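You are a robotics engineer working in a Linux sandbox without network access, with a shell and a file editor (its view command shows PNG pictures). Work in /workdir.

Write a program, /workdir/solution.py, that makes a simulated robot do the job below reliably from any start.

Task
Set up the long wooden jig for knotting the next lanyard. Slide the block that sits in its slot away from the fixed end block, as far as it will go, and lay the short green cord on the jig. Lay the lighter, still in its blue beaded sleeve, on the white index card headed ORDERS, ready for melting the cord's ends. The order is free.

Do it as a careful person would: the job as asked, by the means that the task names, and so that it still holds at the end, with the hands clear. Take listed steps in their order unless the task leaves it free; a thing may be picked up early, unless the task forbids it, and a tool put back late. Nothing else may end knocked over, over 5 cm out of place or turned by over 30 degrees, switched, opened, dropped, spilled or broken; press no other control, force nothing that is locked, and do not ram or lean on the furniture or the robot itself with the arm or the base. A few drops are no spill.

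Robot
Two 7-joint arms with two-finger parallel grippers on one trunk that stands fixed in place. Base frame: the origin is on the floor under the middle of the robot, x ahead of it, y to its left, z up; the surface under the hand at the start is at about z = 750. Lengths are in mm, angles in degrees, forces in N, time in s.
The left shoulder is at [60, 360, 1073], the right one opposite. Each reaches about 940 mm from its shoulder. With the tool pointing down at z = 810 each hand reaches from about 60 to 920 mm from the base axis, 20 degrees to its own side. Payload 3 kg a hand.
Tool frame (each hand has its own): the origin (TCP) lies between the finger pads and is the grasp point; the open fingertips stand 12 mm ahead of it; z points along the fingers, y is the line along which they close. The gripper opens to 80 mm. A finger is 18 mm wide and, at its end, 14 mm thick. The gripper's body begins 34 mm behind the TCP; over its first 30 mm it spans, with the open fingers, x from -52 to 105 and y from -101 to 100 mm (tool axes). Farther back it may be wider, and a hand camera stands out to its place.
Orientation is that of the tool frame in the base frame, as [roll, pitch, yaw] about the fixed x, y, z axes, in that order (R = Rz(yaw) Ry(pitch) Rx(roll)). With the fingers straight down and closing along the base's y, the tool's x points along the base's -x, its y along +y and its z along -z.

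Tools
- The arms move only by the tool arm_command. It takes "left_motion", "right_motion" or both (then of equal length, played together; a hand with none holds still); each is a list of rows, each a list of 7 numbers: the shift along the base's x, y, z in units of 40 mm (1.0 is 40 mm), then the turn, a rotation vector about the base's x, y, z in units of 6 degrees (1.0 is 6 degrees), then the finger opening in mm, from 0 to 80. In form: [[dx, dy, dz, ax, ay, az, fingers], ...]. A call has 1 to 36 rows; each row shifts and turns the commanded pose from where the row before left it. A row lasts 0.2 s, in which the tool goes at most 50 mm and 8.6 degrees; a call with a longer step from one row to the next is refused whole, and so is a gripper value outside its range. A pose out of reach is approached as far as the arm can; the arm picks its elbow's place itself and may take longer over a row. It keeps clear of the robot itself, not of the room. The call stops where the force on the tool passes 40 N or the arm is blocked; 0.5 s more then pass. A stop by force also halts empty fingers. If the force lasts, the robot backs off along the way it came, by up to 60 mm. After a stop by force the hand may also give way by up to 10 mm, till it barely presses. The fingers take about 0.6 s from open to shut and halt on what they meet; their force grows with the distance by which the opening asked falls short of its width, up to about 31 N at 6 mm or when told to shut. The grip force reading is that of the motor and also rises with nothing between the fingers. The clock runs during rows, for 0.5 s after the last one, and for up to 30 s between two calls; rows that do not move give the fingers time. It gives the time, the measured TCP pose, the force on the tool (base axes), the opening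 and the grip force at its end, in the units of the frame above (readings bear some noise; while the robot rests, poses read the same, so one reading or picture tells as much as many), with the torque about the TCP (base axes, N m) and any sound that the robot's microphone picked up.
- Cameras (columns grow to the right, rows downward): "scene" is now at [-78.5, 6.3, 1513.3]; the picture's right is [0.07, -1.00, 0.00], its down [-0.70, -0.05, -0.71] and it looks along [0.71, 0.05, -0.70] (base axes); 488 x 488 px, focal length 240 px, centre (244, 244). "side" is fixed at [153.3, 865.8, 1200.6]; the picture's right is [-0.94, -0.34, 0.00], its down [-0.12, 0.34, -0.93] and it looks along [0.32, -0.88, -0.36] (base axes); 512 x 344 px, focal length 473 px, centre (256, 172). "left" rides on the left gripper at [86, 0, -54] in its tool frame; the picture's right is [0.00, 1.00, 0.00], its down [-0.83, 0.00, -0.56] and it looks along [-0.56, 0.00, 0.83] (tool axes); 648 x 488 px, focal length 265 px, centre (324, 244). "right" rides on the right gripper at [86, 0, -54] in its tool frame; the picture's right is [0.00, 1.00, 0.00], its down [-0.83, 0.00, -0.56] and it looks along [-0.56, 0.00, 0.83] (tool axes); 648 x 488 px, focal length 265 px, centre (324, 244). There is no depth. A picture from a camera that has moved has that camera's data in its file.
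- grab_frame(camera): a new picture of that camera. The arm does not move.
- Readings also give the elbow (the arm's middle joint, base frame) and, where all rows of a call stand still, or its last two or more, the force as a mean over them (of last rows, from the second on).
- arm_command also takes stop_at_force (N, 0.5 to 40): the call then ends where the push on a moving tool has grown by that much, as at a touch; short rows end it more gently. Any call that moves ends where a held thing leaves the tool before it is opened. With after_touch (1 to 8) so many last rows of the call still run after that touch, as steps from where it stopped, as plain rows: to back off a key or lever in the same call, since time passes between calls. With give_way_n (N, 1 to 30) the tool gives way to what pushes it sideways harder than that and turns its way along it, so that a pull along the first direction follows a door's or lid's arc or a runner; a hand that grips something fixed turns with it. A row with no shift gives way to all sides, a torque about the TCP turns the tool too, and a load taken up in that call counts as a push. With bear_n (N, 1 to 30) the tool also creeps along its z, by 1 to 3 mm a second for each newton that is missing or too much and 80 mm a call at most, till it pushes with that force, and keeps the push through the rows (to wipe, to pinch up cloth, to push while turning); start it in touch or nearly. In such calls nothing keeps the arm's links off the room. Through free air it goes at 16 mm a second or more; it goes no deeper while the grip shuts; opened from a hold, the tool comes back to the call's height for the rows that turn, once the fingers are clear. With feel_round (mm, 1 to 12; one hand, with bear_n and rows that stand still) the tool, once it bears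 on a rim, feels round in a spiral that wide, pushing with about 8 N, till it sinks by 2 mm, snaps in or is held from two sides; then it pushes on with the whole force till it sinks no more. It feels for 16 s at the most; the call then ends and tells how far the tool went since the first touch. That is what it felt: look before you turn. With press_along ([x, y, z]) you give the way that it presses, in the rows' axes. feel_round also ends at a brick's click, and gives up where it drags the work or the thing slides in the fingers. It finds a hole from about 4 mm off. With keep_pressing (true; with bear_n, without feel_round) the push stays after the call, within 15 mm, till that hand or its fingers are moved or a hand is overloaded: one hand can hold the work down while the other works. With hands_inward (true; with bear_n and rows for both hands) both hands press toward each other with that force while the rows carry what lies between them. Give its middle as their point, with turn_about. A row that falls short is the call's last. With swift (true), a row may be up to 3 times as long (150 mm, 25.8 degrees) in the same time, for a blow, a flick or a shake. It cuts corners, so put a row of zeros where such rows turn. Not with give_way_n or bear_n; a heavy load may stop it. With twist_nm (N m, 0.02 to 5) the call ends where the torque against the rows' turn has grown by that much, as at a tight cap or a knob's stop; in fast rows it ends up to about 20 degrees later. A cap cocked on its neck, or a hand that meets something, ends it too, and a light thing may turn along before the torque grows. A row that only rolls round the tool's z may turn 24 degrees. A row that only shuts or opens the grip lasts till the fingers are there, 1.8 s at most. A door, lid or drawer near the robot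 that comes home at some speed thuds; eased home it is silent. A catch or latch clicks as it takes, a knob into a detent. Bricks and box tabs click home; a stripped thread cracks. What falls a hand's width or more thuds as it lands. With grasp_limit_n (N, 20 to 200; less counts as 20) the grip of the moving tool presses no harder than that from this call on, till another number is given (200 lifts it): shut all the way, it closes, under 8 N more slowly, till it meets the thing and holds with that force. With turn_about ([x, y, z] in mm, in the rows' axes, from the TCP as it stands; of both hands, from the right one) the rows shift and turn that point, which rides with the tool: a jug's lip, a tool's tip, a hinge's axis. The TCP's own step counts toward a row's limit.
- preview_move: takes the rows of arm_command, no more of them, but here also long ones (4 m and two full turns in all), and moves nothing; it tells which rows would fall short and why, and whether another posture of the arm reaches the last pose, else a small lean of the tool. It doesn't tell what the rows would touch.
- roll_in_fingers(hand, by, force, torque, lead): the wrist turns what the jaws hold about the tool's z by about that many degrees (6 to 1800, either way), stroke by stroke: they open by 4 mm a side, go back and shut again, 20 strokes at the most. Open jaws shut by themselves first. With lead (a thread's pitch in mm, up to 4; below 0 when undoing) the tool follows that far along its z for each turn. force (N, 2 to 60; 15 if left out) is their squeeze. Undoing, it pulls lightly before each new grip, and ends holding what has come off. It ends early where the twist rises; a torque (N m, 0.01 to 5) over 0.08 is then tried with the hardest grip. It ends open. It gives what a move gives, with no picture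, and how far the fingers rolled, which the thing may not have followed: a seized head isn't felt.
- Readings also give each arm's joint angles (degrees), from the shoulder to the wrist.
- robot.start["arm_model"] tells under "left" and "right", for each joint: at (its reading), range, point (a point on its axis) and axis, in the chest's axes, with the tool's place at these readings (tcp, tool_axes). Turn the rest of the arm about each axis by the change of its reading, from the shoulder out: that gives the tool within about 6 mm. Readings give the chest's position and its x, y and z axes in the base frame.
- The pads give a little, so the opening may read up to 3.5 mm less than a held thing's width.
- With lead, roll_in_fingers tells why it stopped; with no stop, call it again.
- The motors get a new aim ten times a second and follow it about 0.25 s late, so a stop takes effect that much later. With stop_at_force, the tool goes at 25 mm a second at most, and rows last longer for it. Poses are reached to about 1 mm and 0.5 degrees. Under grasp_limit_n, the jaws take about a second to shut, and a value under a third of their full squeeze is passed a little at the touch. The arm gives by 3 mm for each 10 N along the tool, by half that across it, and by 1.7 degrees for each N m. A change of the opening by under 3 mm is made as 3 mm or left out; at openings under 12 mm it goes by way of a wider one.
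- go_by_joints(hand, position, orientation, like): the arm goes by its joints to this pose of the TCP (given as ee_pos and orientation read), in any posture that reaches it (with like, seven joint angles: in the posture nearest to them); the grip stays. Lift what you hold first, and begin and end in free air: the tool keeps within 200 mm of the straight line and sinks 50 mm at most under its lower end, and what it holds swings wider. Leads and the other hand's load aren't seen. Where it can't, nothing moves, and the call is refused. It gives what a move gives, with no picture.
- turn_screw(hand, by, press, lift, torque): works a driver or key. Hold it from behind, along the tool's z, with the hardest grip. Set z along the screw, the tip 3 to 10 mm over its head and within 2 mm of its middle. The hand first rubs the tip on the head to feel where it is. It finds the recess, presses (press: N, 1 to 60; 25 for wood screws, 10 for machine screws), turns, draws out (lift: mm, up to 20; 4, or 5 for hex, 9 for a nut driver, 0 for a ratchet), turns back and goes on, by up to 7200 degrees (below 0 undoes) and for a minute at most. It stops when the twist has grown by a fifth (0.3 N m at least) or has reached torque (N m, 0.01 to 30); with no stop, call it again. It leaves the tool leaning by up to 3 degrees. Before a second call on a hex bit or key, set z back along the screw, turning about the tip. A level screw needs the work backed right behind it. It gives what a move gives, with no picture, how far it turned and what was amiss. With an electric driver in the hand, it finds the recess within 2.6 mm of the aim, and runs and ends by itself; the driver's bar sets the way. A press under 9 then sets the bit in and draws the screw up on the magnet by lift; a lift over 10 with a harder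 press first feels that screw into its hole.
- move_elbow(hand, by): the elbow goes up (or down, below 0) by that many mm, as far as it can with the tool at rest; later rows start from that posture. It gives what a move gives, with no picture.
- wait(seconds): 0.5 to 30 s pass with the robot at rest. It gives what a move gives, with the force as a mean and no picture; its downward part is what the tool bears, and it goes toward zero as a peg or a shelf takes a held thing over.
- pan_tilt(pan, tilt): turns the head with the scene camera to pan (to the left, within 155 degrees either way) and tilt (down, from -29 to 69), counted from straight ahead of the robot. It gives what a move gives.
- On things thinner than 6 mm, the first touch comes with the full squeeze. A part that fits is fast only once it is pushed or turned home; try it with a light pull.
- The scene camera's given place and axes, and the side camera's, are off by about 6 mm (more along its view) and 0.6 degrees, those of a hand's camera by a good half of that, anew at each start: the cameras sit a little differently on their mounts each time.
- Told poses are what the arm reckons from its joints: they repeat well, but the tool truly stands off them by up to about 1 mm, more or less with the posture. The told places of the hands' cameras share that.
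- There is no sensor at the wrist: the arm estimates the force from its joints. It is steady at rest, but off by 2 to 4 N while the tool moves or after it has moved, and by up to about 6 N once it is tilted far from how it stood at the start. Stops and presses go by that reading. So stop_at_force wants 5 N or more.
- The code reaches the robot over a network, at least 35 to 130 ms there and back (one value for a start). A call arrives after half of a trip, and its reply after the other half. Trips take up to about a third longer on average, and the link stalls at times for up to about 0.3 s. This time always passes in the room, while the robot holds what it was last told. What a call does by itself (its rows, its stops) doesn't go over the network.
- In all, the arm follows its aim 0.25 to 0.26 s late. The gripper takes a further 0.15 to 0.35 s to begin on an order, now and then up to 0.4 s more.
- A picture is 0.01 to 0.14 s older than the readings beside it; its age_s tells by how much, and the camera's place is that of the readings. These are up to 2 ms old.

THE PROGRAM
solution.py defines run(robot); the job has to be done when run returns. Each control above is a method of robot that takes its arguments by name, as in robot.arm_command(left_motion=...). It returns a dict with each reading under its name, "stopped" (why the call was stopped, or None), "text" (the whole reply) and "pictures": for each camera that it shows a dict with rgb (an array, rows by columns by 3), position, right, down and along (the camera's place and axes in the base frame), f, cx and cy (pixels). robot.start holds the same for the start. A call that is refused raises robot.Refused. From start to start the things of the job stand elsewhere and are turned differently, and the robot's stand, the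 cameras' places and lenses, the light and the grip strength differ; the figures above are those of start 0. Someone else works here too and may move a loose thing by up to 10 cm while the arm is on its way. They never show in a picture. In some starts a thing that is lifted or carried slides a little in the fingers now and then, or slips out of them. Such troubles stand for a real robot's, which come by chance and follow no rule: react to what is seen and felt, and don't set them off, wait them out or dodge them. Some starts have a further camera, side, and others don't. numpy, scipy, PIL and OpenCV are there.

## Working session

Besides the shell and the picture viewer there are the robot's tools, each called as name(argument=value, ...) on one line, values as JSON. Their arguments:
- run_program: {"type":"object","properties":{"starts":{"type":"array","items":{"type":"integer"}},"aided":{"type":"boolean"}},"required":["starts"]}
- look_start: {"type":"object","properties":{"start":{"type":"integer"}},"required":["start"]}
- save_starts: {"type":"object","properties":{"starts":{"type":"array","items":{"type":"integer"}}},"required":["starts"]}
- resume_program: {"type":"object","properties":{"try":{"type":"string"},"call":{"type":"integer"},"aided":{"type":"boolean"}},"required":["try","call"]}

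Start 0 reads:
time_s: 0.0
left_ee_pos: [536.2, 285.3, 1066.2]
left_orientation: [-180.0, 0.0, 180.0]
left_wrist_force: [0.0, 0.0, 0.0]
left_torque: [0.0, 0.0, 0.0]
left_grip_width: 80.1
left_grip_force: 0.1
left_joint angles: [5.1, -10.8, 3.7, 131.6, 0.8, 59.3, 8.3]
left_elbow: [81.0, 353.0, 1399.1]
right_ee_pos: [548.4, -171.7, 1043.9]
right_orientation: [180.0, 0.0, 180.0]
right_wrist_force: [0.0, 0.0, 0.0]
right_torque: [0.0, 0.0, 0.0]
right_grip_width: 80.1
right_grip_force: 0.0
right_joint angles: [16.4, -2.4, 4.7, 125.6, 0.2, 56.8, 21.0]
right_elbow: [123.9, -333.9, 1392.2]
chest position: [-0.1, 0.0, 1073.0]
chest axes: [[1.0, -0.0002, 0.0], [0.0002, 1.0, 0.0], [0.0, 0.0, 1.0]]
head pan, tilt: [4.3, 44.7]
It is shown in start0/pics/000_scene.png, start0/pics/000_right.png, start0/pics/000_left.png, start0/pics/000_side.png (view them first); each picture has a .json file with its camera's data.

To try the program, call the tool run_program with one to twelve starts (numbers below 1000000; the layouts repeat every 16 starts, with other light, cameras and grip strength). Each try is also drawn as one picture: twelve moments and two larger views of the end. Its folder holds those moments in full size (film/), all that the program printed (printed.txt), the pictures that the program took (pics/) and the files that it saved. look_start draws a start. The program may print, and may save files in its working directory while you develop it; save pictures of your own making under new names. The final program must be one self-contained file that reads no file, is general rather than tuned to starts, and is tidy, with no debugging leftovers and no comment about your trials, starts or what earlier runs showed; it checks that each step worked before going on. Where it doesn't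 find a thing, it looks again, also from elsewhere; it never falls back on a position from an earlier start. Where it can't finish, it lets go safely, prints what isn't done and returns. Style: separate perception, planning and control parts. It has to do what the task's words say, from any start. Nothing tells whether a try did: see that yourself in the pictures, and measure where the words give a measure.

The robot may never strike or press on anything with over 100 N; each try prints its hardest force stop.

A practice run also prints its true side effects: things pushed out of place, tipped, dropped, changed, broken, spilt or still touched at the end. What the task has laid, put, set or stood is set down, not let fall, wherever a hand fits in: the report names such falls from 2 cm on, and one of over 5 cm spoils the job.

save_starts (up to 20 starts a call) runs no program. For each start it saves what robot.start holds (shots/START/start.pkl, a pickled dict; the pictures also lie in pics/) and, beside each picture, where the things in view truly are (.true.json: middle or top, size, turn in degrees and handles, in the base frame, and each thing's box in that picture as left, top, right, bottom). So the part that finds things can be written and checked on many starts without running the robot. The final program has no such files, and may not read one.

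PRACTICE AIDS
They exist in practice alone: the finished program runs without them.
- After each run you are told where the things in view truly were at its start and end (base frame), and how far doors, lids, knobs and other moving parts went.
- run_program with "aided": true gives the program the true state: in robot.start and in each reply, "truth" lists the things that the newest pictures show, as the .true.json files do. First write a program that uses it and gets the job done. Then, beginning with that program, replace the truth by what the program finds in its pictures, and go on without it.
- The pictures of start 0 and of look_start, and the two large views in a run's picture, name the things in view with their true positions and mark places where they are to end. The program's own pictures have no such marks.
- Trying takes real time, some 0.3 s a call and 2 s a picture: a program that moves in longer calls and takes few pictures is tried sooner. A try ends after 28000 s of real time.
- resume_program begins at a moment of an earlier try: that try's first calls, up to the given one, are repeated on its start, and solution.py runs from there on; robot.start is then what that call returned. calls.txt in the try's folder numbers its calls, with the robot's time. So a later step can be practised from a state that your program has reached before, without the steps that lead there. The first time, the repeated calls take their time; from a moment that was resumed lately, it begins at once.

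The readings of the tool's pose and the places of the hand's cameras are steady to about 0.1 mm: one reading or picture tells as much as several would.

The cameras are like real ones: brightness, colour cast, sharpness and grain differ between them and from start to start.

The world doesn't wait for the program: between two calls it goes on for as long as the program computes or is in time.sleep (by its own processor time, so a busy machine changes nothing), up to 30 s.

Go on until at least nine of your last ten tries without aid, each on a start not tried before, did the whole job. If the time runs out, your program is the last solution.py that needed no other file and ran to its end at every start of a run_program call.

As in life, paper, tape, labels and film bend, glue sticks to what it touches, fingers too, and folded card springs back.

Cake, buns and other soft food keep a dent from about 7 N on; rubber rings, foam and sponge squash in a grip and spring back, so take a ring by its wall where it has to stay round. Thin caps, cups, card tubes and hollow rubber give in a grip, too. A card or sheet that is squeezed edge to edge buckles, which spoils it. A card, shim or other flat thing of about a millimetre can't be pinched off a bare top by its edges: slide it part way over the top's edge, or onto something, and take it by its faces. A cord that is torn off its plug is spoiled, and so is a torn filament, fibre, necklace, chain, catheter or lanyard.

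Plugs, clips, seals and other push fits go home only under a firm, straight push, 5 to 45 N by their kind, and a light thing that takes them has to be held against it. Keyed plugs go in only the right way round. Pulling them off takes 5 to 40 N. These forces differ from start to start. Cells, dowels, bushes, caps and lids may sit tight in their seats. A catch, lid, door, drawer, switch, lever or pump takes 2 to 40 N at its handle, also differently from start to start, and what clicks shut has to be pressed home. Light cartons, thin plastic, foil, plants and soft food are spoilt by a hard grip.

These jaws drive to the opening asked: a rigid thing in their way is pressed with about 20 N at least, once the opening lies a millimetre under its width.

```bash
cd /workdir; ls -laR . | head -50; cat start0/pics/*.json; nproc; python3 -V; pip list 2>/dev/null
```

```text
.:
total 16
drwxr-xr-x  4 agent agent 4096 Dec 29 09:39 .
drwxr-xr-x 22 root  root  4096 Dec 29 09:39 ..
drwxr-xr-x  2 agent agent 4096 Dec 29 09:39 pics
drwxr-xr-x  3 agent agent 4096 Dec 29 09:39 start0

./pics:
total 8
drwxr-xr-x 2 agent agent 4096 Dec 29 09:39 .
drwxr-xr-x 4 agent agent 4096 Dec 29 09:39 ..

./start0:
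total 12
drwxr-xr-x 3 agent agent 4096 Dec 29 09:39 .
drwxr-xr-x 4 agent agent 4096 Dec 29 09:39 ..
drwxr-xr-x 2 agent agent 4096 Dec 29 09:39 pics

./start0/pics:
total 1604
drwxr-xr-x 2 agent agent   4096 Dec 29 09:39 .
drwxr-xr-x 3 agent agent   4096 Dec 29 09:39 ..
-rw-r--r-- 1 agent agent    193 Jan  1  1970 000_left.json
-rw-r--r-- 1 agent agent 456166 Jan  1  1970 000_left.png
-rw-r--r-- 1 agent agent    193 Jan  1  1970 000_right.json
-rw-r--r-- 1 agent agent 508038 Jan  1  1970 000_right.png
-rw-r--r-- 1 agent agent    194 Jan  1  1970 000_scene.json
-rw-r--r-- 1 agent agent 359764 Jan  1  1970 000_scene.png
-rw-r--r-- 1 agent agent    194 Jan  1  1970 000_side.json
-rw-r--r-- 1 agent agent 284804 Jan  1  1970 000_side.png
{"position": [450.1, 285.0, 1118.8], "right": [-0.0007, 1.0, 0.0005], "down": [0.8263, 0.0003, 0.5633], "along": [0.5633, 0.0008, -0.8263], "f": 264.9, "cx": 324.0, "cy": 244.0, "age_s": 0.045}{"position": [461.9, -171.9, 1097.1], "right": [-0.0002, 1.0, -0.0002], "down": [0.8261, 0.0003, 0.5636], "along": [0.5636, -0.0, -0.8261], "f": 264.9, "cx": 324.0, "cy": 244.0, "age_s": 0.051}{"position": [-78.5, 6.3, 1513.3], "right": [0.0741, -0.9973, 0.0], "down": [-0.7015, -0.0521, -0.7107], "along": [0.7088, 0.0527, -0.7035], "f": 240.3, "cx": 244.0, "cy": 244.0, "age_s": 0.039}{"position": [153.3, 865.8, 1200.6], "right": [-0.94, -0.3412, 0.0], "down": [-0.122, 0.3361, -0.9339], "along": [0.3186, -0.8778, -0.3576], "f": 472.6, "cx": 256.0, "cy": 172.0, "age_s": 0.072}2
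Python 3.13.15
```

View /workdir/start0/pics/000_scene.png

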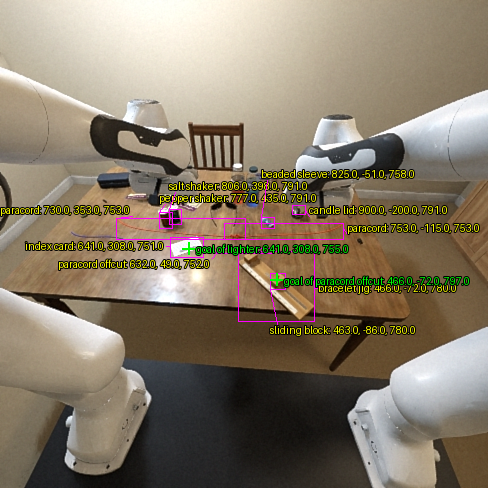

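View /workdir/start0/pics/000_right.png

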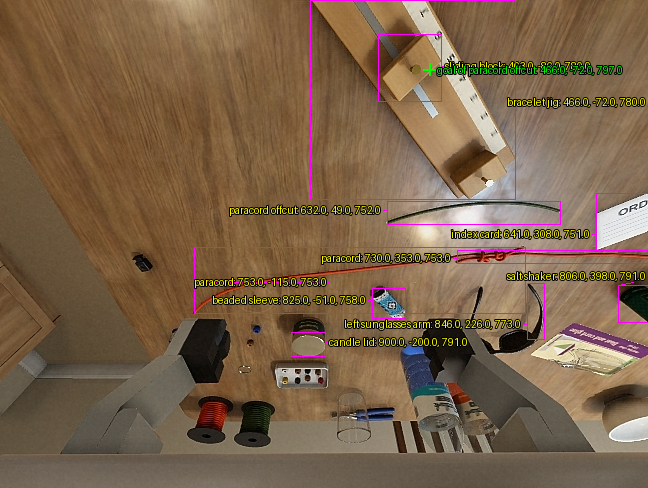

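View /workdir/start0/pics/000_left.png

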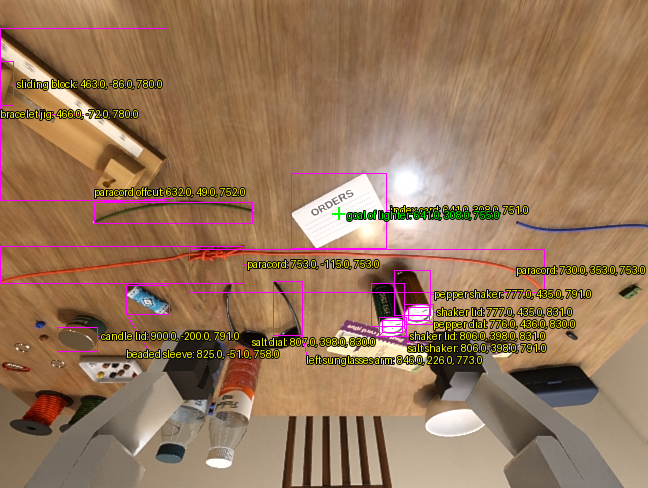

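View /workdir/start0/pics/000_side.png

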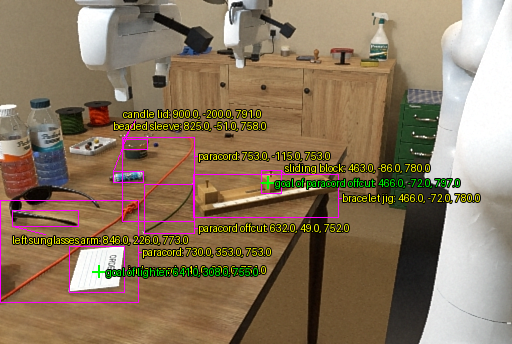

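save_starts(starts=[0,1,2,3,4,5,6,7,8,9,10,11,12,13,14,15])

```text
shots/0: start.pkl, pics/000_scene.true.json, pics/000_right.true.json, pics/000_left.true.json, pics/000_side.true.json
shots/1: start.pkl, pics/000_scene.true.json, pics/000_right.true.json, pics/000_left.true.json, pics/000_side.true.json
shots/2: start.pkl, pics/000_scene.true.json, pics/000_right.true.json, pics/000_left.true.json, pics/000_side.true.json
shots/3: start.pkl, pics/000_scene.true.json, pics/000_right.true.json, pics/000_left.true.json, pics/000_side.true.json
shots/4: start.pkl, pics/000_scene.true.json, pics/000_right.true.json, pics/000_left.true.json, pics/000_side.true.json
shots/5: start.pkl, pics/000_scene.true.json, pics/000_right.true.json, pics/000_left.true.json, pics/000_side.true.json
shots/6: start.pkl, pics/000_scene.true.json, pics/000_right.true.json, pics/000_left.true.json, pics/000_side.true.json
shots/7: start.pkl, pics/000_scene.true.json, pics/000_right.true.json, pics/000_left.true.json, pics/000_side.true.json
shots/8: start.pkl, pics/000_scene.true.json, pics/000_right.true.json, pics/000_left.true.json, pics/000_side.true.json
shots/9: start.pkl, pics/000_scene.true.json, pics/000_right.true.json, pics/000_left.true.json, pics/000_side.true.json
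shots/10: start.pkl, pics/000_scene.true.json, pics/000_right.true.json, pics/000_left.true.json, pics/000_side.true.json
shots/11: start.pkl, pics/000_scene.true.json, pics/000_right.true.json, pics/000_left.true.json, pics/000_side.true.json
shots/12: start.pkl, pics/000_scene.true.json, pics/000_right.true.json, pics/000_left.true.json, pics/000_side.true.json
shots/13: start.pkl, pics/000_scene.true.json, pics/000_right.true.json, pics/000_left.true.json, pics/000_side.true.json
shots/14: start.pkl, pics/000_scene.true.json, pics/000_right.true.json, pics/000_left.true.json, pics/000_side.true.json
shots/15: start.pkl, pics/000_scene.true.json, pics/000_right.true.json, pics/000_left.true.json, pics/000_side.true.json
```

```bash
cd /workdir; ls -R shots | head -40; python3 -c "
import numpy, scipy, cv2, PIL; print(numpy.__version__, scipy.__version__, cv2.__version__, PIL.__version__)"; python3 -c "import matplotlib; print(matplotlib.__version__)"; python3 -c "import sklearn"; python3 -c "import torch"; python3 -c "import skimage"; free -g; which gcc g++
```

```text
shots:
0
1
10
11
12
13
14
15
2
3
4
5
6
7
8
9

shots/0:
pics
start.pkl

shots/0/pics:
000_left.json
000_left.png
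000_left.true.json
000_right.json
000_right.png
000_right.true.json
000_scene.json
000_scene.png
000_scene.true.json
000_side.json
000_side.png
000_side.true.json

shots/1:
pics
start.pkl

2.3.5 1.16.1 4.12.0 12.3.0
               total        used        free      shared  buff/cache   available
Mem:               3           0           3           0           0           3
Swap:              0           0           0Traceback (most recent call last):
  File "<string>", line 1, in <module>
    import matplotlib; print(matplotlib.__version__)
    ^^^^^^^^^^^^^^^^^
ModuleNotFoundError: No module named 'matplotlib'
Traceback (most recent call last):
  File "<string>", line 1, in <module>
    import sklearn
ModuleNotFoundError: No module named 'sklearn'
Traceback (most recent call last):
  File "<string>", line 1, in <module>
    import torch
ModuleNotFoundError: No module named 'torch'
Traceback (most recent call last):
  File "<string>", line 1, in <module>
    import skimage
ModuleNotFoundError: No module named 'skimage'
which: no gcc in (/usr/local/sbin:/usr/local/bin:/usr/sbin:/usr/bin:/sbin:/bin)
which: no g++ in (/usr/local/sbin:/usr/local/bin:/usr/sbin:/usr/bin:/sbin:/bin)
```

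```bash
cd /workdir; cat shots/0/pics/000_right.true.json; echo; python3 -c "
import pickle
d=pickle.load(open('shots/0/start.pkl','rb'))
for k,v in d.items():
    if k=='pictures':
        for c,p in v.items(): print(c,{a:(b.shape if a=='rgb' else b) for a,b in p.items()})
    else: print(k,':',repr(v))
"
```

```text
{"time_s": 0.0, "things": [{"name": "index card", "centre": [641.0, 308.0, 751.0], "size": [127.0, 76.0, 2.0], "yaw": 121.0, "tilt": 0, "foot_top_z": [750.0, 752.0], "box": [596, 193, 648, 250]}, {"name": "sliding block", "centre": [463.0, -86.0, 780.0], "handles": [[463.0, -86.0, 784.0]], "moves": "slides", "axis": [-0.72, -0.7, 0.0], "now": 0.0, "shut_open": [0.0, 102.0], "box": [378, 34, 441, 101]}, {"name": "paracord offcut", "centre": [632.0, 49.0, 752.0], "corners": [[656.0, -75.0, 752.0], [636.0, 175.0, 752.0], [636.0, 175.0, 752.0], [656.0, -75.0, 752.0]], "top_z": 752.0, "box": [387, 201, 560, 224]}, {"name": "bracelet jig", "centre": [466.0, -72.0, 780.0], "size": [330.0, 80.0, 60.0], "yaw": -136.0, "tilt": 0, "foot_top_z": [750.0, 810.0], "box": [310, 0, 515, 199]}, {"name": "paracord", "centre": [753.0, -115.0, 753.0], "corners": [[855.0, -420.0, 752.0], [702.0, 151.0, 752.0], [702.0, 151.0, 752.0], [855.0, -420.0, 752.0]], "top_z": 763.0, "box": [194, 247, 525, 313]}, {"name": "shaker lid", "centre": [777.0, 435.0, 831.0], "size": [44.0, 44.0, 6.0], "yaw": -52.0, "tilt": 0, "foot_top_z": [828.0, 834.0]}, {"name": "pepper dial", "centre": [776.0, 436.0, 830.0], "handles": [[777.0, 435.0, 833.0]], "moves": "turns", "axis": [0.0, 0.0, 1.0], "pivot": [777.0, 435.0, 830.0], "now": 90.0, "shut_open": [0.0, 90.0]}, {"name": "paracord", "centre": [730.0, 353.0, 753.0], "corners": [[805.0, 700.0, 752.0], [805.0, 700.0, 752.0], [732.0, 51.0, 752.0], [732.0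, 51.0, 752.0]], "top_z": 763.0, "box": [457, 250, 648, 263]}, {"name": "shaker lid", "centre": [806.0, 398.0, 831.0], "size": [44.0, 44.0, 6.0], "yaw": -70.0, "tilt": 0, "foot_top_z": [828.0, 834.0]}, {"name": "salt dial", "centre": [807.0, 398.0, 830.0], "handles": [[806.0, 398.0, 833.0]], "moves": "turns", "axis": [0.0, 0.0, 1.0], "pivot": [806.0, 398.0, 830.0], "now": 0.0, "shut_open": [0.0, 90.0]}, {"name": "pepper shaker", "centre": [777.0, 435.0, 791.0], "size": [42.0, 42.0, 82.0], "yaw": -52.0, "tilt": 0, "foot_top_z": [750.0, 831.0]}, {"name": "salt shaker", "centre": [806.0, 398.0, 791.0], "size": [42.0, 42.0, 82.0], "yaw": -70.0, "tilt": 0, "foot_top_z": [750.0, 831.0], "box": [618, 285, 648, 322]}, {"name": "beaded sleeve", "centre": [825.0, -51.0, 758.0], "size": [29.0, 16.0, 69.0], "yaw": 130.0, "tilt": 90, "foot_top_z": [750.0, 766.0], "box": [372, 288, 405, 318]}, {"name": "left sunglasses arm", "centre": [846.0, 226.0, 773.0], "handles": [[818.0, 220.0, 772.0]], "moves": "turns", "axis": [0.0, 0.0, 1.0], "pivot": [893.0, 237.0, 778.0], "now": -0.0, "shut_open": [0.0, 82.0], "box": [527, 283, 544, 339]}, {"name": "candle lid", "centre": [900.0, -200.0, 791.0], "size": [67.0, 66.0, 9.0], "yaw": -90.0, "tilt": 0, "foot_top_z": [786.0, 795.0], "box": [291, 332, 325, 356]}]}
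stopped : None
text : 'time_s: 0.0\nleft_ee_pos: [536.2, 285.3, 1066.2]\nleft_orientation: [-180.0, 0.0, 180.0]\nleft_wrist_force: [0.0, 0.0, 0.0]\nleft_torque: [0.0, 0.0, 0.0]\nleft_grip_width: 80.1\nleft_grip_force: 0.1\nleft_joint angles: [5.1, -10.8, 3.7, 131.6, 0.8, 59.3, 8.3]\nleft_elbow: [81.0, 353.0, 1399.1]\nright_ee_pos: [548.4, -171.7, 1043.9]\nright_orientation: [180.0, 0.0, 180.0]\nright_wrist_force: [0.0, 0.0, 0.0]\nright_torque: [0.0, 0.0, 0.0]\nright_grip_width: 80.1\nright_grip_force: 0.0\nright_joint angles: [16.4, -2.4, 4.7, 125.6, 0.2, 56.8, 21.0]\nright_elbow: [123.9, -333.9, 1392.2]\nchest position: [-0.1, 0.0, 1073.0]\nchest axes: [[1.0, -0.0002, 0.0], [0.0002, 1.0, 0.0], [0.0, 0.0, 1.0]]\nhead pan, tilt: [4.3, 44.7]'
time_s : 0.0
left_ee_pos : [536.2, 285.3, 1066.2]
left_orientation : [-180.0, 0.0, 180.0]
left_wrist_force : [0.0, 0.0, 0.0]
left_torque : [0.0, 0.0, 0.0]
left_grip_width : 80.1
left_grip_force : 0.1
left_joint angles : [5.1, -10.8, 3.7, 131.6, 0.8, 59.3, 8.3]
left_elbow : [81.0, 353.0, 1399.1]
right_ee_pos : [548.4, -171.7, 1043.9]
right_orientation : [180.0, 0.0, 180.0]
right_wrist_force : [0.0, 0.0, 0.0]
right_torque : [0.0, 0.0, 0.0]
right_grip_width : 80.1
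right_grip_force : 0.0
right_joint angles : [16.4, -2.4, 4.7, 125.6, 0.2, 56.8, 21.0]
right_elbow : [123.9, -333.9, 1392.2]
chest position : [-0.1, 0.0, 1073.0]
chest axes : [[1.0, -0.0002, 0.0], [0.0002, 1.0, 0.0], [0.0, 0.0, 1.0]]
head pan, tilt : [4.3, 44.7]
scene {'position': array([ -78.5,    6.3, 1513.3]), 'right': array([ 0.0741, -0.9973,  0.    ]), 'down': array([-0.7015, -0.0521, -0.7107]), 'along': array([ 0.7088,  0.0527, -0.7035]), 'f': 240.3, 'cx': 244.0, 'cy': 244.0, 'age_s': 0.039, 'rgb': (488, 488, 3)}
right {'position': array([ 461.9, -171.9, 1097.1]), 'right': array([-2.e-04,  1.e+00, -2.e-04]), 'down': array([8.261e-01, 3.000e-04, 5.636e-01]), 'along': array([ 0.5636, -0.    , -0.8261]), 'f': 264.9, 'cx': 324.0, 'cy': 244.0, 'age_s': 0.051, 'rgb': (488, 648, 3)}
left {'position': array([ 450.1,  285. , 1118.8]), 'right': array([-7.e-04,  1.e+00,  5.e-04]), 'down': array([8.263e-01, 3.000e-04, 5.633e-01]), 'along': array([ 5.633e-01,  8.000e-04, -8.263e-01]), 'f': 264.9, 'cx': 324.0, 'cy': 244.0, 'age_s': 0.045, 'rgb': (488, 648, 3)}
side {'position': array([ 153.3,  865.8, 1200.6]), 'right': array([-0.94  , -0.3412,  0.    ]), 'down': array([-0.122 ,  0.3361, -0.9339]), 'along': array([ 0.3186, -0.8778, -0.3576]), 'f': 472.6, 'cx': 256.0, 'cy': 172.0, 'age_s': 0.072, 'rgb': (344, 512, 3)}
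arm_model : {'left': {'at': [5.08, -10.81, 3.66, 131.57, 0.81, 59.26, 8.28], 'range': [[-164.0, 164.0], [-99.0, 99.0], [-164.0, 164.0], [6.0, 174.0], [-164.0, 164.0], [-33.0, 179.0], [-209.0, 119.0]], 'point': [[60.0, 360.0, 0.0], [60.0, 360.0, 0.0], [0.9, 365.3, 310.4], [81.0, 352.8, 325.8], [449.1, 298.2, 200.2], [449.1, 298.2, 200.2], [536.2, 285.5, 93.2]], 'axis': [[0.0, 0.0, -1.0], [0.0885, 0.9961, 0.0], [0.1869, -0.0166, -0.9822], [0.1509, 0.9885, 0.012], [-0.8502, 0.1236, 0.5117], [0.1437, 0.9896, -0.0001], [0.0006, 0.0, 1.0]], 'slides': [False, False, False, False, False, False, False], 'tcp': [536.1, 285.5, -6.8], 'tool_axes': [[-1.0, -0.0002, 0.0006], [-0.0002, 1.0, 0.0], [-0.0006, 0.0, -1.0]]}, 'right': {'at': [16.37, -2.4, 4.7, 125.6, 0.23, 56.82, 20.95], 'range': [[-164.0, 164.0], [-99.0, 99.0], [-164.0, 164.0], [6.0, 174.0], [-164.0, 164.0], [-33.0, 179.0], [-209.0, 119.0]], 'point': [[60.0, -360.0, 0.0], [60.0, -360.0, 0.0], [47.3, -363.7, 315.7], [124.2, -334.1, 319.2], [466.4, -202.8, 177.9], [466.4, -202.8, 177.9], [548.5, -171.4, 70.8]], 'axis': [[0.0, 0.0, 1.0], [-0.2819, 0.9594, 0.0], [-0.0401, -0.0118, 0.9991], [-0.3594, 0.9332, -0.0034], [0.7814, 0.299, -0.5477], [-0.3574, 0.934, -0.0001], [-0.0005, -0.0003, -1.0]], 'slides': [False, False, False, False, False, False, False], 'tcp': [548.5, -171.4, -29.2], 'tool_axes': [[-1.0, 0.0002, 0.0005], [0.0002, 1.0, -0.0003], [-0.0005, -0.0003, -1.0]]}}
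```

```bash
cd /workdir; python3 -c "
import json,glob
for s in range(16):
    T={}
    for f in glob.glob(f'shots/{s}/pics/*.true.json'):
        d=json.load(open(f))
        L=d if isinstance(d,list) else d.get('things',d)
        for t in L: T[t['name']+str(t.get('middle',''))]=t
    print(s)
    for k,t in sorted(T.items()):
        print('   ',{a:b for a,b in t.items() if a!='box'})
" | head -90
```

```text
0
    {'name': 'beaded sleeve', 'centre': [825.0, -51.0, 758.0], 'size': [29.0, 16.0, 69.0], 'yaw': 130.0, 'tilt': 90, 'foot_top_z': [750.0, 766.0]}
    {'name': 'bracelet jig', 'centre': [466.0, -72.0, 780.0], 'size': [330.0, 80.0, 60.0], 'yaw': -136.0, 'tilt': 0, 'foot_top_z': [750.0, 810.0]}
    {'name': 'candle lid', 'centre': [900.0, -200.0, 791.0], 'size': [67.0, 66.0, 9.0], 'yaw': -90.0, 'tilt': 0, 'foot_top_z': [786.0, 795.0]}
    {'name': 'index card', 'centre': [641.0, 308.0, 751.0], 'size': [127.0, 76.0, 2.0], 'yaw': 121.0, 'tilt': 0, 'foot_top_z': [750.0, 752.0]}
    {'name': 'left sunglasses arm', 'centre': [846.0, 226.0, 773.0], 'handles': [[818.0, 220.0, 772.0]], 'moves': 'turns', 'axis': [0.0, 0.0, 1.0], 'pivot': [893.0, 237.0, 778.0], 'now': -0.0, 'shut_open': [0.0, 82.0]}
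    {'name': 'paracord', 'centre': [730.0, 353.0, 753.0], 'corners': [[805.0, 700.0, 752.0], [805.0, 700.0, 752.0], [732.0, 51.0, 752.0], [732.0, 51.0, 752.0]], 'top_z': 763.0}
    {'name': 'paracord offcut', 'centre': [632.0, 49.0, 752.0], 'corners': [[656.0, -75.0, 752.0], [636.0, 175.0, 752.0], [636.0, 175.0, 752.0], [656.0, -75.0, 752.0]], 'top_z': 752.0}
    {'name': 'pepper dial', 'centre': [776.0, 436.0, 830.0], 'handles': [[777.0, 435.0, 833.0]], 'moves': 'turns', 'axis': [0.0, 0.0, 1.0], 'pivot': [777.0, 435.0, 830.0], 'now': 90.0, 'shut_open': [0.0, 90.0]}
    {'name': 'pepper shaker', 'centre': [777.0, 435.0, 791.0], 'size': [42.0, 42.0, 82.0], 'yaw': -52.0, 'tilt': 0, 'foot_top_z': [750.0, 831.0]}
    {'name': 'salt dial', 'centre': [807.0, 398.0, 830.0], 'handles': [[806.0, 398.0, 833.0]], 'moves': 'turns', 'axis': [0.0, 0.0, 1.0], 'pivot': [806.0, 398.0, 830.0], 'now': 0.0, 'shut_open': [0.0, 90.0]}
    {'name': 'salt shaker', 'centre': [806.0, 398.0, 791.0], 'size': [42.0, 42.0, 82.0], 'yaw': -70.0, 'tilt': 0, 'foot_top_z': [750.0, 831.0]}
    {'name': 'shaker lid', 'centre': [806.0, 398.0, 831.0], 'size': [44.0, 44.0, 6.0], 'yaw': -70.0, 'tilt': 0, 'foot_top_z': [828.0, 834.0]}
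    {'name': 'sliding block', 'centre': [463.0, -86.0, 780.0], 'handles': [[463.0, -86.0, 784.0]], 'moves': 'slides', 'axis': [-0.72, -0.7, 0.0], 'now': 0.0, 'shut_open': [0.0, 102.0]}
1
    {'name': 'bead', 'centre': [945.0, -325.0, 755.0], 'size': [15.0, 15.0, 11.0], 'yaw': -90.0, 'tilt': 0, 'foot_top_z': [750.0, 761.0]}
    {'name': 'beaded sleeve', 'centre': [825.0, -51.0, 758.0], 'size': [29.0, 16.0, 69.0], 'yaw': 130.0, 'tilt': 90, 'foot_top_z': [750.0, 766.0]}
    {'name': 'black plunger', 'centre': [724.0, -472.0, 756.0], 'handles': [[717.0, -474.0, 756.0]], 'moves': 'slides', 'axis': [0.97, 0.26, 0.0], 'now': -0.0, 'shut_open': [0.0, 4.0]}
    {'name': 'bottle cap', 'centre': [983.0, 33.0, 950.0], 'size': [41.0, 41.0, 15.0], 'yaw': -110.0, 'tilt': 0, 'foot_top_z': [942.0, 957.0]}
    {'name': 'bracelet jig', 'centre': [487.0, 23.0, 780.0], 'size': [330.0, 80.0, 60.0], 'yaw': 82.0, 'tilt': 0, 'foot_top_z': [750.0, 810.0]}
    {'name': 'candle lid', 'centre': [900.0, -200.0, 791.0], 'size': [67.0, 66.0, 9.0], 'yaw': -90.0, 'tilt': 0, 'foot_top_z': [786.0, 795.0]}
    {'name': 'candle tin', 'centre': [900.0, -200.0, 771.0], 'size': [62.0, 62.0, 42.0], 'yaw': -90.0, 'tilt': 0, 'foot_top_z': [750.0, 792.0]}
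    {'name': 'cord lock', 'centre': [735.0, -469.0, 756.0], 'size': [16.0, 12.0, 20.0], 'yaw': -75.0, 'tilt': 90, 'foot_top_z': [750.0, 762.0]}
    {'name': 'index card', 'centre': [651.0, 296.0, 751.0], 'size': [127.0, 76.0, 2.0], 'yaw': -81.0, 'tilt': 0, 'foot_top_z': [750.0, 752.0]}
    {'name': 'paracord', 'centre': [753.0, -115.0, 753.0], 'corners': [[855.0, -420.0, 752.0], [702.0, 151.0, 752.0], [702.0, 151.0, 752.0], [855.0, -420.0, 752.0]], 'top_z': 763.0}
    {'name': 'paracord offcut', 'centre': [632.0, 49.0, 752.0], 'corners': [[656.0, -75.0, 752.0], [636.0, 175.0, 752.0], [636.0, 175.0, 752.0], [656.0, -75.0, 752.0]], 'top_z': 752.0}
    {'name': 'right sunglasses arm', 'centre': [861.0, 106.0, 773.0], 'handles': [[833.0, 104.0, 774.0]], 'moves': 'turns', 'axis': [0.0, 0.0, -1.0], 'pivot': [911.0, 110.0, 778.0], 'now': 0.0, 'shut_open': [0.0, 90.0]}
    {'name': 'sliding block', 'centre': [481.0, 36.0, 780.0], 'handles': [[481.0, 36.0, 784.0]], 'moves': 'slides', 'axis': [0.13, 0.99, 0.0], 'now': 0.0, 'shut_open': [0.0, 102.0]}
    {'name': 'sports drink bottle', 'centre': [983.0, 33.0, 852.0], 'size': [74.0, 74.0, 204.0], 'yaw': -110.0, 'tilt': 0, 'foot_top_z': [750.0, 954.0]}
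2
    {'name': 'beaded sleeve', 'centre': [775.0, -101.0, 758.0], 'size': [29.0, 16.0, 69.0], 'yaw': 130.0, 'tilt': 90, 'foot_top_z': [750.0, 766.0]}
    {'name': 'bracelet jig', 'centre': [418.0, -106.0, 780.0], 'size': [330.0, 80.0, 60.0], 'yaw': 55.0, 'tilt': 0, 'foot_top_z': [750.0, 810.0]}
    {'name': 'candle lid', 'centre': [850.0, -250.0, 791.0], 'size': [67.0, 66.0, 9.0], 'yaw': -90.0, 'tilt': 0, 'foot_top_z': [786.0, 795.0]}
    {'name': 'candle tin', 'centre': [850.0, -250.0, 771.0], 'size': [62.0, 62.0, 42.0], 'yaw': -90.0, 'tilt': 0, 'foot_top_z': [750.0, 792.0]}
    {'name': 'index card', 'centre': [570.0, 343.0, 751.0], 'size': [127.0, 76.0, 2.0], 'yaw': -136.0, 'tilt': 0, 'foot_top_z': [750.0, 752.0]}
    {'name': 'left sunglasses arm', 'centre': [796.0, 177.0, 773.0], 'handles': [[768.0, 170.0, 772.0]], 'moves': 'turns', 'axis': [0.0, 0.0, 1.0], 'pivot': [843.0, 187.0, 778.0], 'now': -0.0, 'shut_open': [0.0, 82.0]}
    {'name': 'paracord', 'centre': [680.0, 303.0, 753.0], 'corners': [[755.0, 650.0, 752.0], [755.0, 650.0, 752.0], [682.0, 1.0, 752.0], [682.0, 1.0, 752.0]], 'top_z': 763.0}
    {'name': 'paracord offcut', 'centre': [582.0, -1.0, 752.0], 'corners': [[606.0, -125.0, 752.0], [586.0, 125.0, 752.0], [586.0, 125.0, 752.0], [606.0, -125.0, 752.0]], 'top_z': 752.0}
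    {'name': 'pepper dial', 'centre': [726.0, 386.0, 830.0], 'handles': [[726.0, 386.0, 833.0]], 'moves': 'turns', 'axis': [0.0, 0.0, 1.0], 'pivot': [726.0, 386.0, 830.0], 'now': 90.0, 'shut_open': [0.0, 90.0]}
    {'name': 'pepper shaker', 'centre': [726.0, 386.0, 791.0], 'size': [42.0, 42.0, 82.0], 'yaw': -52.0, 'tilt': 0, 'foot_top_z': [750.0, 831.0]}
    {'name': 'salt dial', 'centre': [757.0, 348.0, 830.0], 'handles': [[756.0, 348.0, 833.0]], 'moves': 'turns', 'axis': [0.0, 0.0, 1.0], 'pivot': [756.0, 348.0, 830.0], 'now': 0.0, 'shut_open': [0.0, 90.0]}
    {'name': 'salt shaker', 'centre': [756.0, 348.0, 791.0], 'size': [42.0, 42.0, 82.0], 'yaw': -70.0, 'tilt': 0, 'foot_top_z': [750.0, 831.0]}
    {'name': 'shaker lid', 'centre': [756.0, 348.0, 831.0], 'size': [44.0, 44.0, 6.0], 'yaw': -70.0, 'tilt': 0, 'foot_top_z': [828.0, 834.0]}
    {'name': 'sliding block', 'centre': [419.0, -91.0, 780.0], 'handles': [[419.0, -91.0, 784.0]], 'moves': 'slides', 'axis': [0.58, 0.82, 0.0], 'now': 0.0, 'shut_open': [0.0, 102.0]}
3
    {'name': 'black plunger', 'centre': [724.0, -422.0, 756.0], 'handles': [[717.0, -424.0, 756.0]], 'moves': 'slides', 'axis': [0.97, 0.26, 0.0], 'now': -0.0, 'shut_open': [0.0, 4.0]}
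    {'name': 'bracelet jig', 'centre': [399.0, 127.0, 780.0], 'size': [330.0, 80.0, 60.0], 'yaw': 86.0, 'tilt': 0, 'foot_top_z': [750.0, 810.0]}
    {'name': 'cord lock', 'centre': [735.0, -419.0, 756.0], 'size': [16.0, 12.0, 20.0], 'yaw': -75.0, 'tilt': 90, 'foot_top_z': [750.0, 762.0]}
    {'name': 'index card', 'centre': [621.0, 354.0, 751.0], 'size': [127.0, 76.0, 2.0], 'yaw': -41.0, 'tilt': 0, 'foot_top_z': [750.0, 752.0]}
    {'name': 'left sunglasses arm', 'centre': [846.0, 276.0, 773.0], 'handles': [[818.0, 270.0, 772.0]], 'moves': 'turns', 'axis': [0.0, 0.0, 1.0], 'pivot': [893.0, 287.0, 778.0], 'now': -0.0, 'shut_open': [0.0, 82.0]}
    {'name': 'paracord', 'centre': [730.0, 403.0, 753.0], 'corners': [[805.0, 750.0, 752.0], [805.0, 750.0, 752.0], [732.0, 101.0, 752.0], [732.0, 101.0, 752.0]], 'top_z': 763.0}
    {'name': 'paracord offcut', 'centre': [632.0, 99.0, 752.0], 'corners': [[656.0, -25.0, 752.0], [636.0, 225.0, 752.0], [636.0, 225.0, 752.0], [656.0, -25.0, 752.0]], 'top_z': 752.0}
    {'name': 'pepper dial', 'centre': [776.0, 486.0, 830.0], 'handles': [[777.0, 485.0, 833.0]], 'moves': 'turns', 'axis': [0.0, 0.0, 1.0], 'pivot': [777.0, 485.0, 830.0], 'now': 90.0, 'shut_open': [0.0, 90.0]}
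    {'name': 'pepper shaker', 'centre': [777.0, 485.0, 791.0], 'size': [42.0, 42.0, 82.0], 'yaw': -52.0, 'tilt': 0, 'foot_top_z': [750.0, 831.0]}
    {'name': 'salt dial', 'centre': [807.0, 448.0, 830.0], 'handles': [[806.0, 448.0, 833.0]], 'moves': 'turns', 'axis': [0.0, 0.0, 1.0], 'pivot': [806.0, 448.0, 830.0], 'now': 0.0, 'shut_open': [0.0, 90.0]}
    {'name': 'salt shaker', 'centre': [806.0, 448.0, 791.0], 'size': [42.0, 42.0, 82.0], 'yaw': -70.0, 'tilt': 0, 'foot_top_z': [750.0, 831.0]}
    {'name': 'shaker lid', 'centre': [806.0, 448.0, 831.0], 'size': [44.0, 44.0, 6.0], 'yaw': -70.0, 'tilt': 0, 'foot_top_z': [828.0, 834.0]}
    {'name': 'sliding block', 'centre': [392.0, 140.0, 780.0], 'handles': [[392.0, 140.0, 784.0]], 'moves': 'slides', 'axis': [0.07, 1.0, 0.0], 'now': 0.0, 'shut_open': [0.0, 102.0]}
4
    {'name': 'beaded sleeve', 'centre': [825.0, -101.0, 758.0], 'size': [29.0, 16.0, 69.0], 'yaw': 130.0, 'tilt': 90, 'foot_top_z': [750.0, 766.0]}
    {'name': 'bracelet jig', 'centre': [479.0, 0.0, 780.0], 'size': [330.0, 80.0, 60.0], 'yaw': 113.0, 'tilt': 0, 'foot_top_z': [750.0, 810.0]}
    {'name': 'index card', 'centre': [620.0, 309.0, 751.0], 'size': [127.0, 76.0, 2.0], 'yaw': 122.0, 'tilt': 0, 'foot_top_z': [750.0, 752.0]}
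    {'name': 'left sunglasses arm', 'centre': [846.0, 176.0, 773.0], 'handles': [[818.0, 170.0, 772.0]], 'moves': 'turns', 'axis': [0.0, 0.0, 1.0], 'pivot': [893.0, 187.0, 778.0], 'now': -0.0, 'shut_open': [0.0, 82.0]}
    {'name': 'paracord', 'centre': [753.0, -165.0, 753.0], 'corners': [[855.0, -470.0, 752.0], [702.0, 101.0, 752.0], [702.0, 101.0, 752.0], [855.0, -470.0, 752.0]], 'top_z': 763.0}
    {'name': 'paracord offcut', 'centre': [632.0, -1.0, 752.0], 'corners': [[656.0, -125.0, 752.0], [636.0, 125.0, 752.0], [636.0, 125.0, 752.0], [656.0, -125.0, 752.0]], 'top_z': 752.0}
    {'name': 'pepper dial', 'centre': [776.0, 386.0, 830.0], 'handles': [[777.0, 385.0, 833.0]], 'moves': 'turns', 'axis': [0.0, 0.0, 1.0], 'pivot': [777.0, 385.0, 830.0], 'now': 90.0, 'shut_open': [0.0, 90.0]}
    {'name': 'pepper shaker', 'centre': [777.0, 385.0, 791.0], 'size': [42.0, 42.0, 82.0], 'yaw': -52.0, 'tilt': 0, 'foot_top_z': [750.0, 831.0]}
    {'name': 'salt dial', 'centre': [807.0, 348.0, 830.0], 'handles': [[806.0, 348.0, 833.0]], 'moves': 'turns', 'axis': [0.0, 0.0, 1.0], 'pivot': [806.0, 348.0, 830.0], 'now': 0.0, 'shut_open': [0.0, 90.0]}
    {'name': 'salt shaker', 'centre': [806.0, 348.0, 791.0], 'size': [42.0, 42.0, 82.0], 'yaw': -70.0, 'tilt': 0, 'foot_top_z': [750.0, 831.0]}
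    {'name': 'shaker lid', 'centre': [806.0, 348.0, 831.0], 'size': [44.0, 44.0, 6.0], 'yaw': -70.0, 'tilt': 0, 'foot_top_z': [828.0, 834.0]}
    {'name': 'sliding block', 'centre': [467.0, 8.0, 780.0], 'handles': [[467.0, 8.0, 784.0]], 'moves': 'slides', 'axis': [-0.38, 0.92, 0.0], 'now': 0.0, 'shut_open': [0.0, 102.0]}
5
    {'name': 'beaded sleeve', 'centre': [825.0, -51.0, 758.0], 'size': [29.0, 16.0, 69.0], 'yaw': 130.0, 'tilt': 90, 'foot_top_z': [750.0, 766.0]}
    {'name': 'bracelet jig', 'centre': [467.0, -35.0, 780.0], 'size': [330.0, 80.0, 60.0], 'yaw': -99.0, 'tilt': 0, 'foot_top_z': [750.0, 810.0]}
    {'name': 'candle lid', 'centre': [900.0, -200.0, 791.0], 'size': [67.0, 66.0, 9.0], 'yaw': -90.0, 'tilt': 0, 'foot_top_z': [786.0, 795.0]}
    {'name': 'index card', 'centre': [639.0, 414.0, 751.0], 'size': [127.0, 76.0, 2.0], 'yaw': -117.0, 'tilt': 0, 'foot_top_z': [750.0, 752.0]}
    {'name': 'left sunglasses arm', 'centre': [846.0, 226.0, 773.0], 'handles': [[818.0, 220.0, 772.0]], 'moves': 'turns', 'axis': [0.0, 0.0, 1.0], 'pivot': [893.0, 237.0, 778.0], 'now': -0.0, 'shut_open': [0.0, 82.0]}
    {'name': 'paracord', 'centre': [753.0, -115.0, 753.0], 'corners': [[855.0, -420.0, 752.0], [702.0, 151.0, 752.0], [702.0, 151.0, 752.0], [855.0, -420.0, 752.0]], 'top_z': 763.0}
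    {'name': 'paracord offcut', 'centre': [632.0, 49.0, 752.0], 'corners': [[656.0, -75.0, 752.0], [636.0, 175.0, 752.0], [636.0, 175.0, 752.0], [656.0, -75.0, 752.0]], 'top_z': 752.0}
    {'name': 'pepper dial', 'centre': [776.0, 436.0, 830.0], 'handles': [[777.0, 435.0, 833.0]], 'moves': 'turns', 'axis': [0.0, 0.0, 1.0], 'pivot': [777.0, 435.0, 830.0], 'now': 90.0, 'shut_open': [0.0, 90.0]}
    {'name': 'pepper shaker', 'centre': [777.0, 435.0, 791.0], 'size': [42.0, 42.0, 82.0], 'yaw': -52.0, 'tilt': 0, 'foot_top_z': [750.0, 831.0]}
    {'name': 'right sunglasses arm', 'centre': [861.0, 106.0, 773.0], 'handles': [[833.0, 104.0, 774.0]], 'moves': 'turns', 'axis': [0.0, 0.0, -1.0], 'pivot': [911.0, 110.0, 778.0], 'now': 0.0, 'shut_open': [0.0, 90.0]}
    {'name': 'salt dial', 'centre': [807.0, 398.0, 830.0], 'handles': [[806.0, 398.0, 833.0]], 'moves': 'turns', 'axis': [0.0, 0.0, 1.0], 'pivot': [806.0, 398.0, 830.0], 'now': 0.0, 'shut_open': [0.0, 90.0]}
    {'name': 'salt shaker', 'centre': [806.0, 398.0, 791.0], 'size': [42.0, 42.0, 82.0], 'yaw': -70.0, 'tilt': 0, 'foot_top_z': [750.0, 831.0]}
    {'name': 'shaker lid', 'centre': [777.0, 435.0, 831.0], 'size': [44.0, 44.0, 6.0], 'yaw': -52.0, 'tilt': 0, 'foot_top_z': [828.0, 834.0]}
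    {'name': 'sliding block', 'centre': [473.0, -49.0, 780.0], 'handles': [[473.0, -49.0, 784.0]], 'moves': 'slides', 'axis': [-0.15, -0.99, 0.0], 'now': 0.0, 'shut_open': [0.0, 102.0]}
6
    {'name': 'beaded sleeve', 'centre': [775.0, -51.0, 758.0], 'size': [29.0, 16.0, 69.0], 'yaw': 130.0, 'tilt': 90, 'foot_top_z': [750.0, 766.0]}
    {'name': 'bracelet jig', 'centre': [365.0, -26.0, 780.0], 'size': [330.0, 80.0, 60.0], 'yaw': -88.0, 'tilt': 0, 'foot_top_z': [750.0, 810.0]}
    {'name': 'candle lid', 'centre': [850.0, -200.0, 791.0], 'size': [67.0, 66.0, 9.0], 'yaw': -90.0, 'tilt': 0, 'foot_top_z': [786.0, 795.0]}Traceback (most recent call last):
  File "<string>", line 11, in <module>
    print('   ',{a:b for a,b in t.items() if a!='box'})
    ~~~~~^^^^^^^^^^^^^^^^^^^^^^^^^^^^^^^^^^^^^^^^^^^^^^
BrokenPipeError: [Errno 32] Broken pipe
```

```bash
cd /workdir; mkdir -p tools; cat > tools/common.py <<'E'
import json,glob,pickle,numpy as np,cv2
def truth(s):
    T={}
    for f in glob.glob(f'/workdir/shots/{s}/pics/*.true.json'):
        for t in json.load(open(f))['things']: T[t['name']]=t
    return T
def start(s): return pickle.load(open(f'/workdir/shots/{s}/start.pkl','rb'))
def save(name,rgb): cv2.imwrite(name,cv2.cvtColor(np.ascontiguousarray(rgb).astype(np.uint8),cv2.COLOR_RGB2BGR))
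def loadpic(png):
    p=json.load(open(png[:-4]+'.json'))
    for k in ('position','right','down','along'): p[k]=np.array(p[k],float)
    p['rgb']=cv2.cvtColor(cv2.imread(png),cv2.COLOR_BGR2RGB)
    return p
def proj(p,X):
    d=np.asarray(X,float)-p['position']
    z=d@p['along']
    return np.stack([p['cx']+p['f']*(d@p['right'])/z,p['cy']+p['f']*(d@p['down'])/z],-1)
def ortho(p,x0,x1,y0,y1,z,res=1.0):
    xs=np.arange(x1,x0,-res); ys=np.arange(y1,y0,-res)
    X,Y=np.meshgrid(xs,ys,indexing='ij')
    P=np.stack([X,Y,np.full_like(X,z,dtype=float)],-1)
    uv=proj(p,P).astype(np.float32)
    return cv2.remap(p['rgb'],uv[...,0]-.5,uv[...,1]-.5,cv2.INTER_CUBIC)
E
cd tools; python3 -c "
from common import *
for s in range(16):
    T=truth(s); d=start(s)
    g=lambda n:(T[n]['centre'],T[n].get('yaw')) if n in T else None
    print(s,'jig',g('bracelet jig'),'blk',T['sliding block']['centre'],T['sliding block']['shut_open'],'card',g('index card'),'slv',g('beaded sleeve'),'cord',g('paracord offcut'))
    print('     ',d['left_ee_pos'],d['right_ee_pos'],d['left_orientation'],d['right_orientation'],d['chest position'],d['head pan, tilt'],list(d['pictures']),d['pictures']['left']['f'],d['pictures']['right']['f'],d['pictures']['scene']['f'])
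"
python3 -c "
from common import *
for k in range(2):
    ims=[start(s)['pictures']['scene']['rgb'][130:370,:] for s in range(8*k,8*k+8)]
    ims=[cv2.resize(i,None,fx=1.7,fy=1.7,interpolation=cv2.INTER_CUBIC) for i in ims]
    save(f'/tmp/m{k}.png',np.vstack([np.hstack(ims[i:i+2]) for i in range(0,8,2)]))
"
```

```text
0 jig ([466.0, -72.0, 780.0], -136.0) blk [463.0, -86.0, 780.0] [0.0, 102.0] card ([641.0, 308.0, 751.0], 121.0) slv ([825.0, -51.0, 758.0], 130.0) cord ([632.0, 49.0, 752.0], None)
      [536.2, 285.3, 1066.2] [548.4, -171.7, 1043.9] [-180.0, 0.0, 180.0] [180.0, 0.0, 180.0] [-0.1, 0.0, 1073.0] [4.3, 44.7] ['scene', 'right', 'left', 'side'] 264.9 264.9 240.3
1 jig ([487.0, 23.0, 780.0], 82.0) blk [481.0, 36.0, 780.0] [0.0, 102.0] card ([651.0, 296.0, 751.0], -81.0) slv ([825.0, -51.0, 758.0], 130.0) cord ([632.0, 49.0, 752.0], None)
      [417.6, 307.9, 1086.4] [640.8, -178.0, 1008.6] [180.0, 0.0, 179.9] [-180.0, 0.1, 180.0] [0.1, 0.2, 1073.0] [6.9, 49.4] ['scene', 'right', 'left', 'side'] 264.9 264.9 188.2
2 jig ([418.0, -106.0, 780.0], 55.0) blk [419.0, -91.0, 780.0] [0.0, 102.0] card ([570.0, 343.0, 751.0], -136.0) slv ([775.0, -101.0, 758.0], 130.0) cord ([582.0, -1.0, 752.0], None)
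      [512.9, 186.5, 1065.5] [504.5, -186.6, 1003.4] [180.0, 0.0, 180.0] [180.0, 0.0, -179.9] [-0.1, 0.1, 1073.0] [8.7, 49.9] ['scene', 'right', 'left', 'side'] 264.9 264.9 225.2
3 jig ([399.0, 127.0, 780.0], 86.0) blk [392.0, 140.0, 780.0] [0.0, 102.0] card ([621.0, 354.0, 751.0], -41.0) slv None cord ([632.0, 99.0, 752.0], None)
      [547.2, 382.1, 1009.5] [435.2, -548.5, 1033.5] [-180.0, 0.0, 180.0] [-179.9, 0.1, 179.8] [-0.1, -0.2, 1073.1] [2.7, 45.0] ['scene', 'right', 'left', 'side'] 264.9 264.9 183.8
4 jig ([479.0, 0.0, 780.0], 113.0) blk [467.0, 8.0, 780.0] [0.0, 102.0] card ([620.0, 309.0, 751.0], 122.0) slv ([825.0, -101.0, 758.0], 130.0) cord ([632.0, -1.0, 752.0], None)
      [588.7, 333.3, 1059.8] [511.8, -169.8, 1026.1] [180.0, 0.0, -180.0] [180.0, 0.0, -180.0] [0.0, 0.0, 1072.9] [13.4, 44.0] ['scene', 'right', 'left', 'side'] 264.9 264.9 245.8
5 jig ([467.0, -35.0, 780.0], -99.0) blk [473.0, -49.0, 780.0] [0.0, 102.0] card ([639.0, 414.0, 751.0], -117.0) slv ([825.0, -51.0, 758.0], 130.0) cord ([632.0, 49.0, 752.0], None)
      [578.4, 247.4, 1026.5] [586.8, -191.6, 1030.5] [-180.0, 0.0, -180.0] [-179.9, -0.1, 179.9] [0.0, -0.0, 1073.1] [0.4, 51.2] ['scene', 'right', 'left', 'side'] 264.9 264.9 207.4
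6 jig ([365.0, -26.0, 780.0], -88.0) blk [373.0, -38.0, 780.0] [0.0, 102.0] card ([596.0, 390.0, 751.0], 87.0) slv ([775.0, -51.0, 758.0], 130.0) cord ([582.0, 49.0, 752.0], None)
      [566.2, 260.4, 1090.7] [552.8, -185.6, 1048.7] [180.0, 0.0, -180.0] [-180.0, 0.0, 180.0] [0.2, -0.1, 1073.0] [15.1, 56.6] ['scene', 'right', 'left', 'side'] 264.9 264.9 227.0
7 jig ([305.0, -84.0, 780.0], 95.0) blk [296.0, -72.0, 780.0] [0.0, 102.0] card ([524.0, 294.0, 751.0], 6.0) slv None cord ([532.0, -51.0, 752.0], None)
      [599.1, 199.5, 1040.7] [634.8, -294.2, 1095.1] [180.0, 0.0, 180.0] [-180.0, 0.0, -180.0] [-0.0, 0.1, 1073.0] [-0.5, 46.8] ['scene', 'right', 'left', 'side'] 264.9 264.9 249.1
8 jig ([521.0, -168.0, 780.0], 95.0) blk [512.0, -156.0, 780.0] [0.0, 102.0] card ([644.0, 314.0, 751.0], 69.0) slv None cord ([632.0, -1.0, 752.0], None)
      [542.6, 146.2, 1050.5] [454.2, -260.5, 1048.4] [180.0, 0.0, 180.0] [-180.0, 0.0, 179.9] [0.1, -0.1, 1073.2] [3.4, 48.2] ['scene', 'right', 'left', 'side'] 264.9 264.9 239.4
9 jig ([500.0, 20.0, 780.0], -101.0) blk [505.0, 6.0, 780.0] [0.0, 102.0] card ([627.0, 362.0, 751.0], 6.0) slv None cord ([632.0, 49.0, 752.0], None)
      [611.4, 256.6, 1013.9] [567.1, -239.6, 1095.4] [-180.0, 0.0, 180.0] [180.0, 0.0, 180.0] [0.1, -0.1, 1073.0] [14.0, 42.3] ['scene', 'right', 'left', 'side'] 264.9 264.9 188.3
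10 jig ([460.0, -59.0, 780.0], -110.0) blk [463.0, -73.0, 780.0] [0.0, 102.0] card ([631.0, 421.0, 751.0], 42.0) slv None cord ([632.0, 49.0, 752.0], None)
      [492.8, 273.9, 1024.7] [578.7, -228.1, 1084.8] [-180.0, 0.0, 180.0] [-180.0, 0.0, 180.0] [0.1, 0.0, 1072.9] [6.4, 41.7] ['scene', 'right', 'left', 'side'] 264.9 264.9 194.5
11 jig ([496.0, -36.0, 780.0], 93.0) blk [487.0, -24.0, 780.0] [0.0, 102.0] card ([632.0, 380.0, 751.0], -54.0) slv ([825.0, -1.0, 758.0], 130.0) cord ([632.0, 99.0, 752.0], None)
      [469.4, 231.4, 1059.3] [607.3, -214.6, 1031.3] [-180.0, 0.0, 180.0] [180.0, 0.0, 180.0] [0.1, -0.0, 1072.9] [10.8, 38.5] ['scene', 'right', 'left', 'side'] 264.9 264.9 240.5
12 jig ([492.0, -89.0, 780.0], 88.0) blk [484.0, -76.0, 780.0] [0.0, 102.0] card ([656.0, 322.0, 751.0], 84.0) slv None cord ([632.0, 99.0, 752.0], None)
      [609.0, 264.8, 1016.6] [580.1, -167.4, 1050.8] [-180.0, 0.0, 180.0] [180.0, 0.0, -180.0] [-0.1, 0.0, 1073.0] [3.5, 35.4] ['scene', 'right', 'left', 'side'] 264.9 264.9 200.0
13 jig ([394.0, -81.0, 780.0], 120.0) blk [381.0, -74.0, 780.0] [0.0, 102.0] card ([573.0, 240.0, 751.0], 136.0) slv ([775.0, -101.0, 758.0], 130.0) cord ([582.0, -1.0, 752.0], None)
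      [587.0, 310.0, 991.8] [500.9, -219.1, 1015.4] [180.0, 0.0, 180.0] [-179.9, 0.0, -180.0] [-0.1, 0.0, 1073.0] [-8.1, 57.7] ['scene', 'right', 'left', 'side'] 264.9 264.9 225.6
14 jig ([481.0, 65.0, 780.0], -99.0) blk [487.0, 52.0, 780.0] [0.0, 102.0] card ([633.0, 334.0, 751.0], -20.0) slv ([825.0, -51.0, 758.0], 130.0) cord ([632.0, 49.0, 752.0], None)
      [592.2, 366.4, 1092.5] [662.3, -126.9, 1091.1] [180.0, 0.0, 180.0] [-180.0, 0.0, -180.0] [-0.0, 0.1, 1072.8] [24.1, 50.2] ['scene', 'right', 'left', 'side'] 264.9 264.9 183.3
15 jig ([393.0, 102.0, 780.0], -91.0) blk [401.0, 89.0, 780.0] [0.0, 102.0] card ([656.0, 330.0, 751.0], 94.0) slv ([825.0, -101.0, 758.0], 130.0) cord ([632.0, -1.0, 752.0], None)
      [513.6, 253.9, 1003.7] [526.8, -155.3, 1091.0] [-180.0, 0.0, 180.0] [-179.9, -0.1, -180.0] [-0.0, -0.0, 1072.9] [15.9, 52.7] ['scene', 'right', 'left', 'side'] 264.9 264.9 244.7
```

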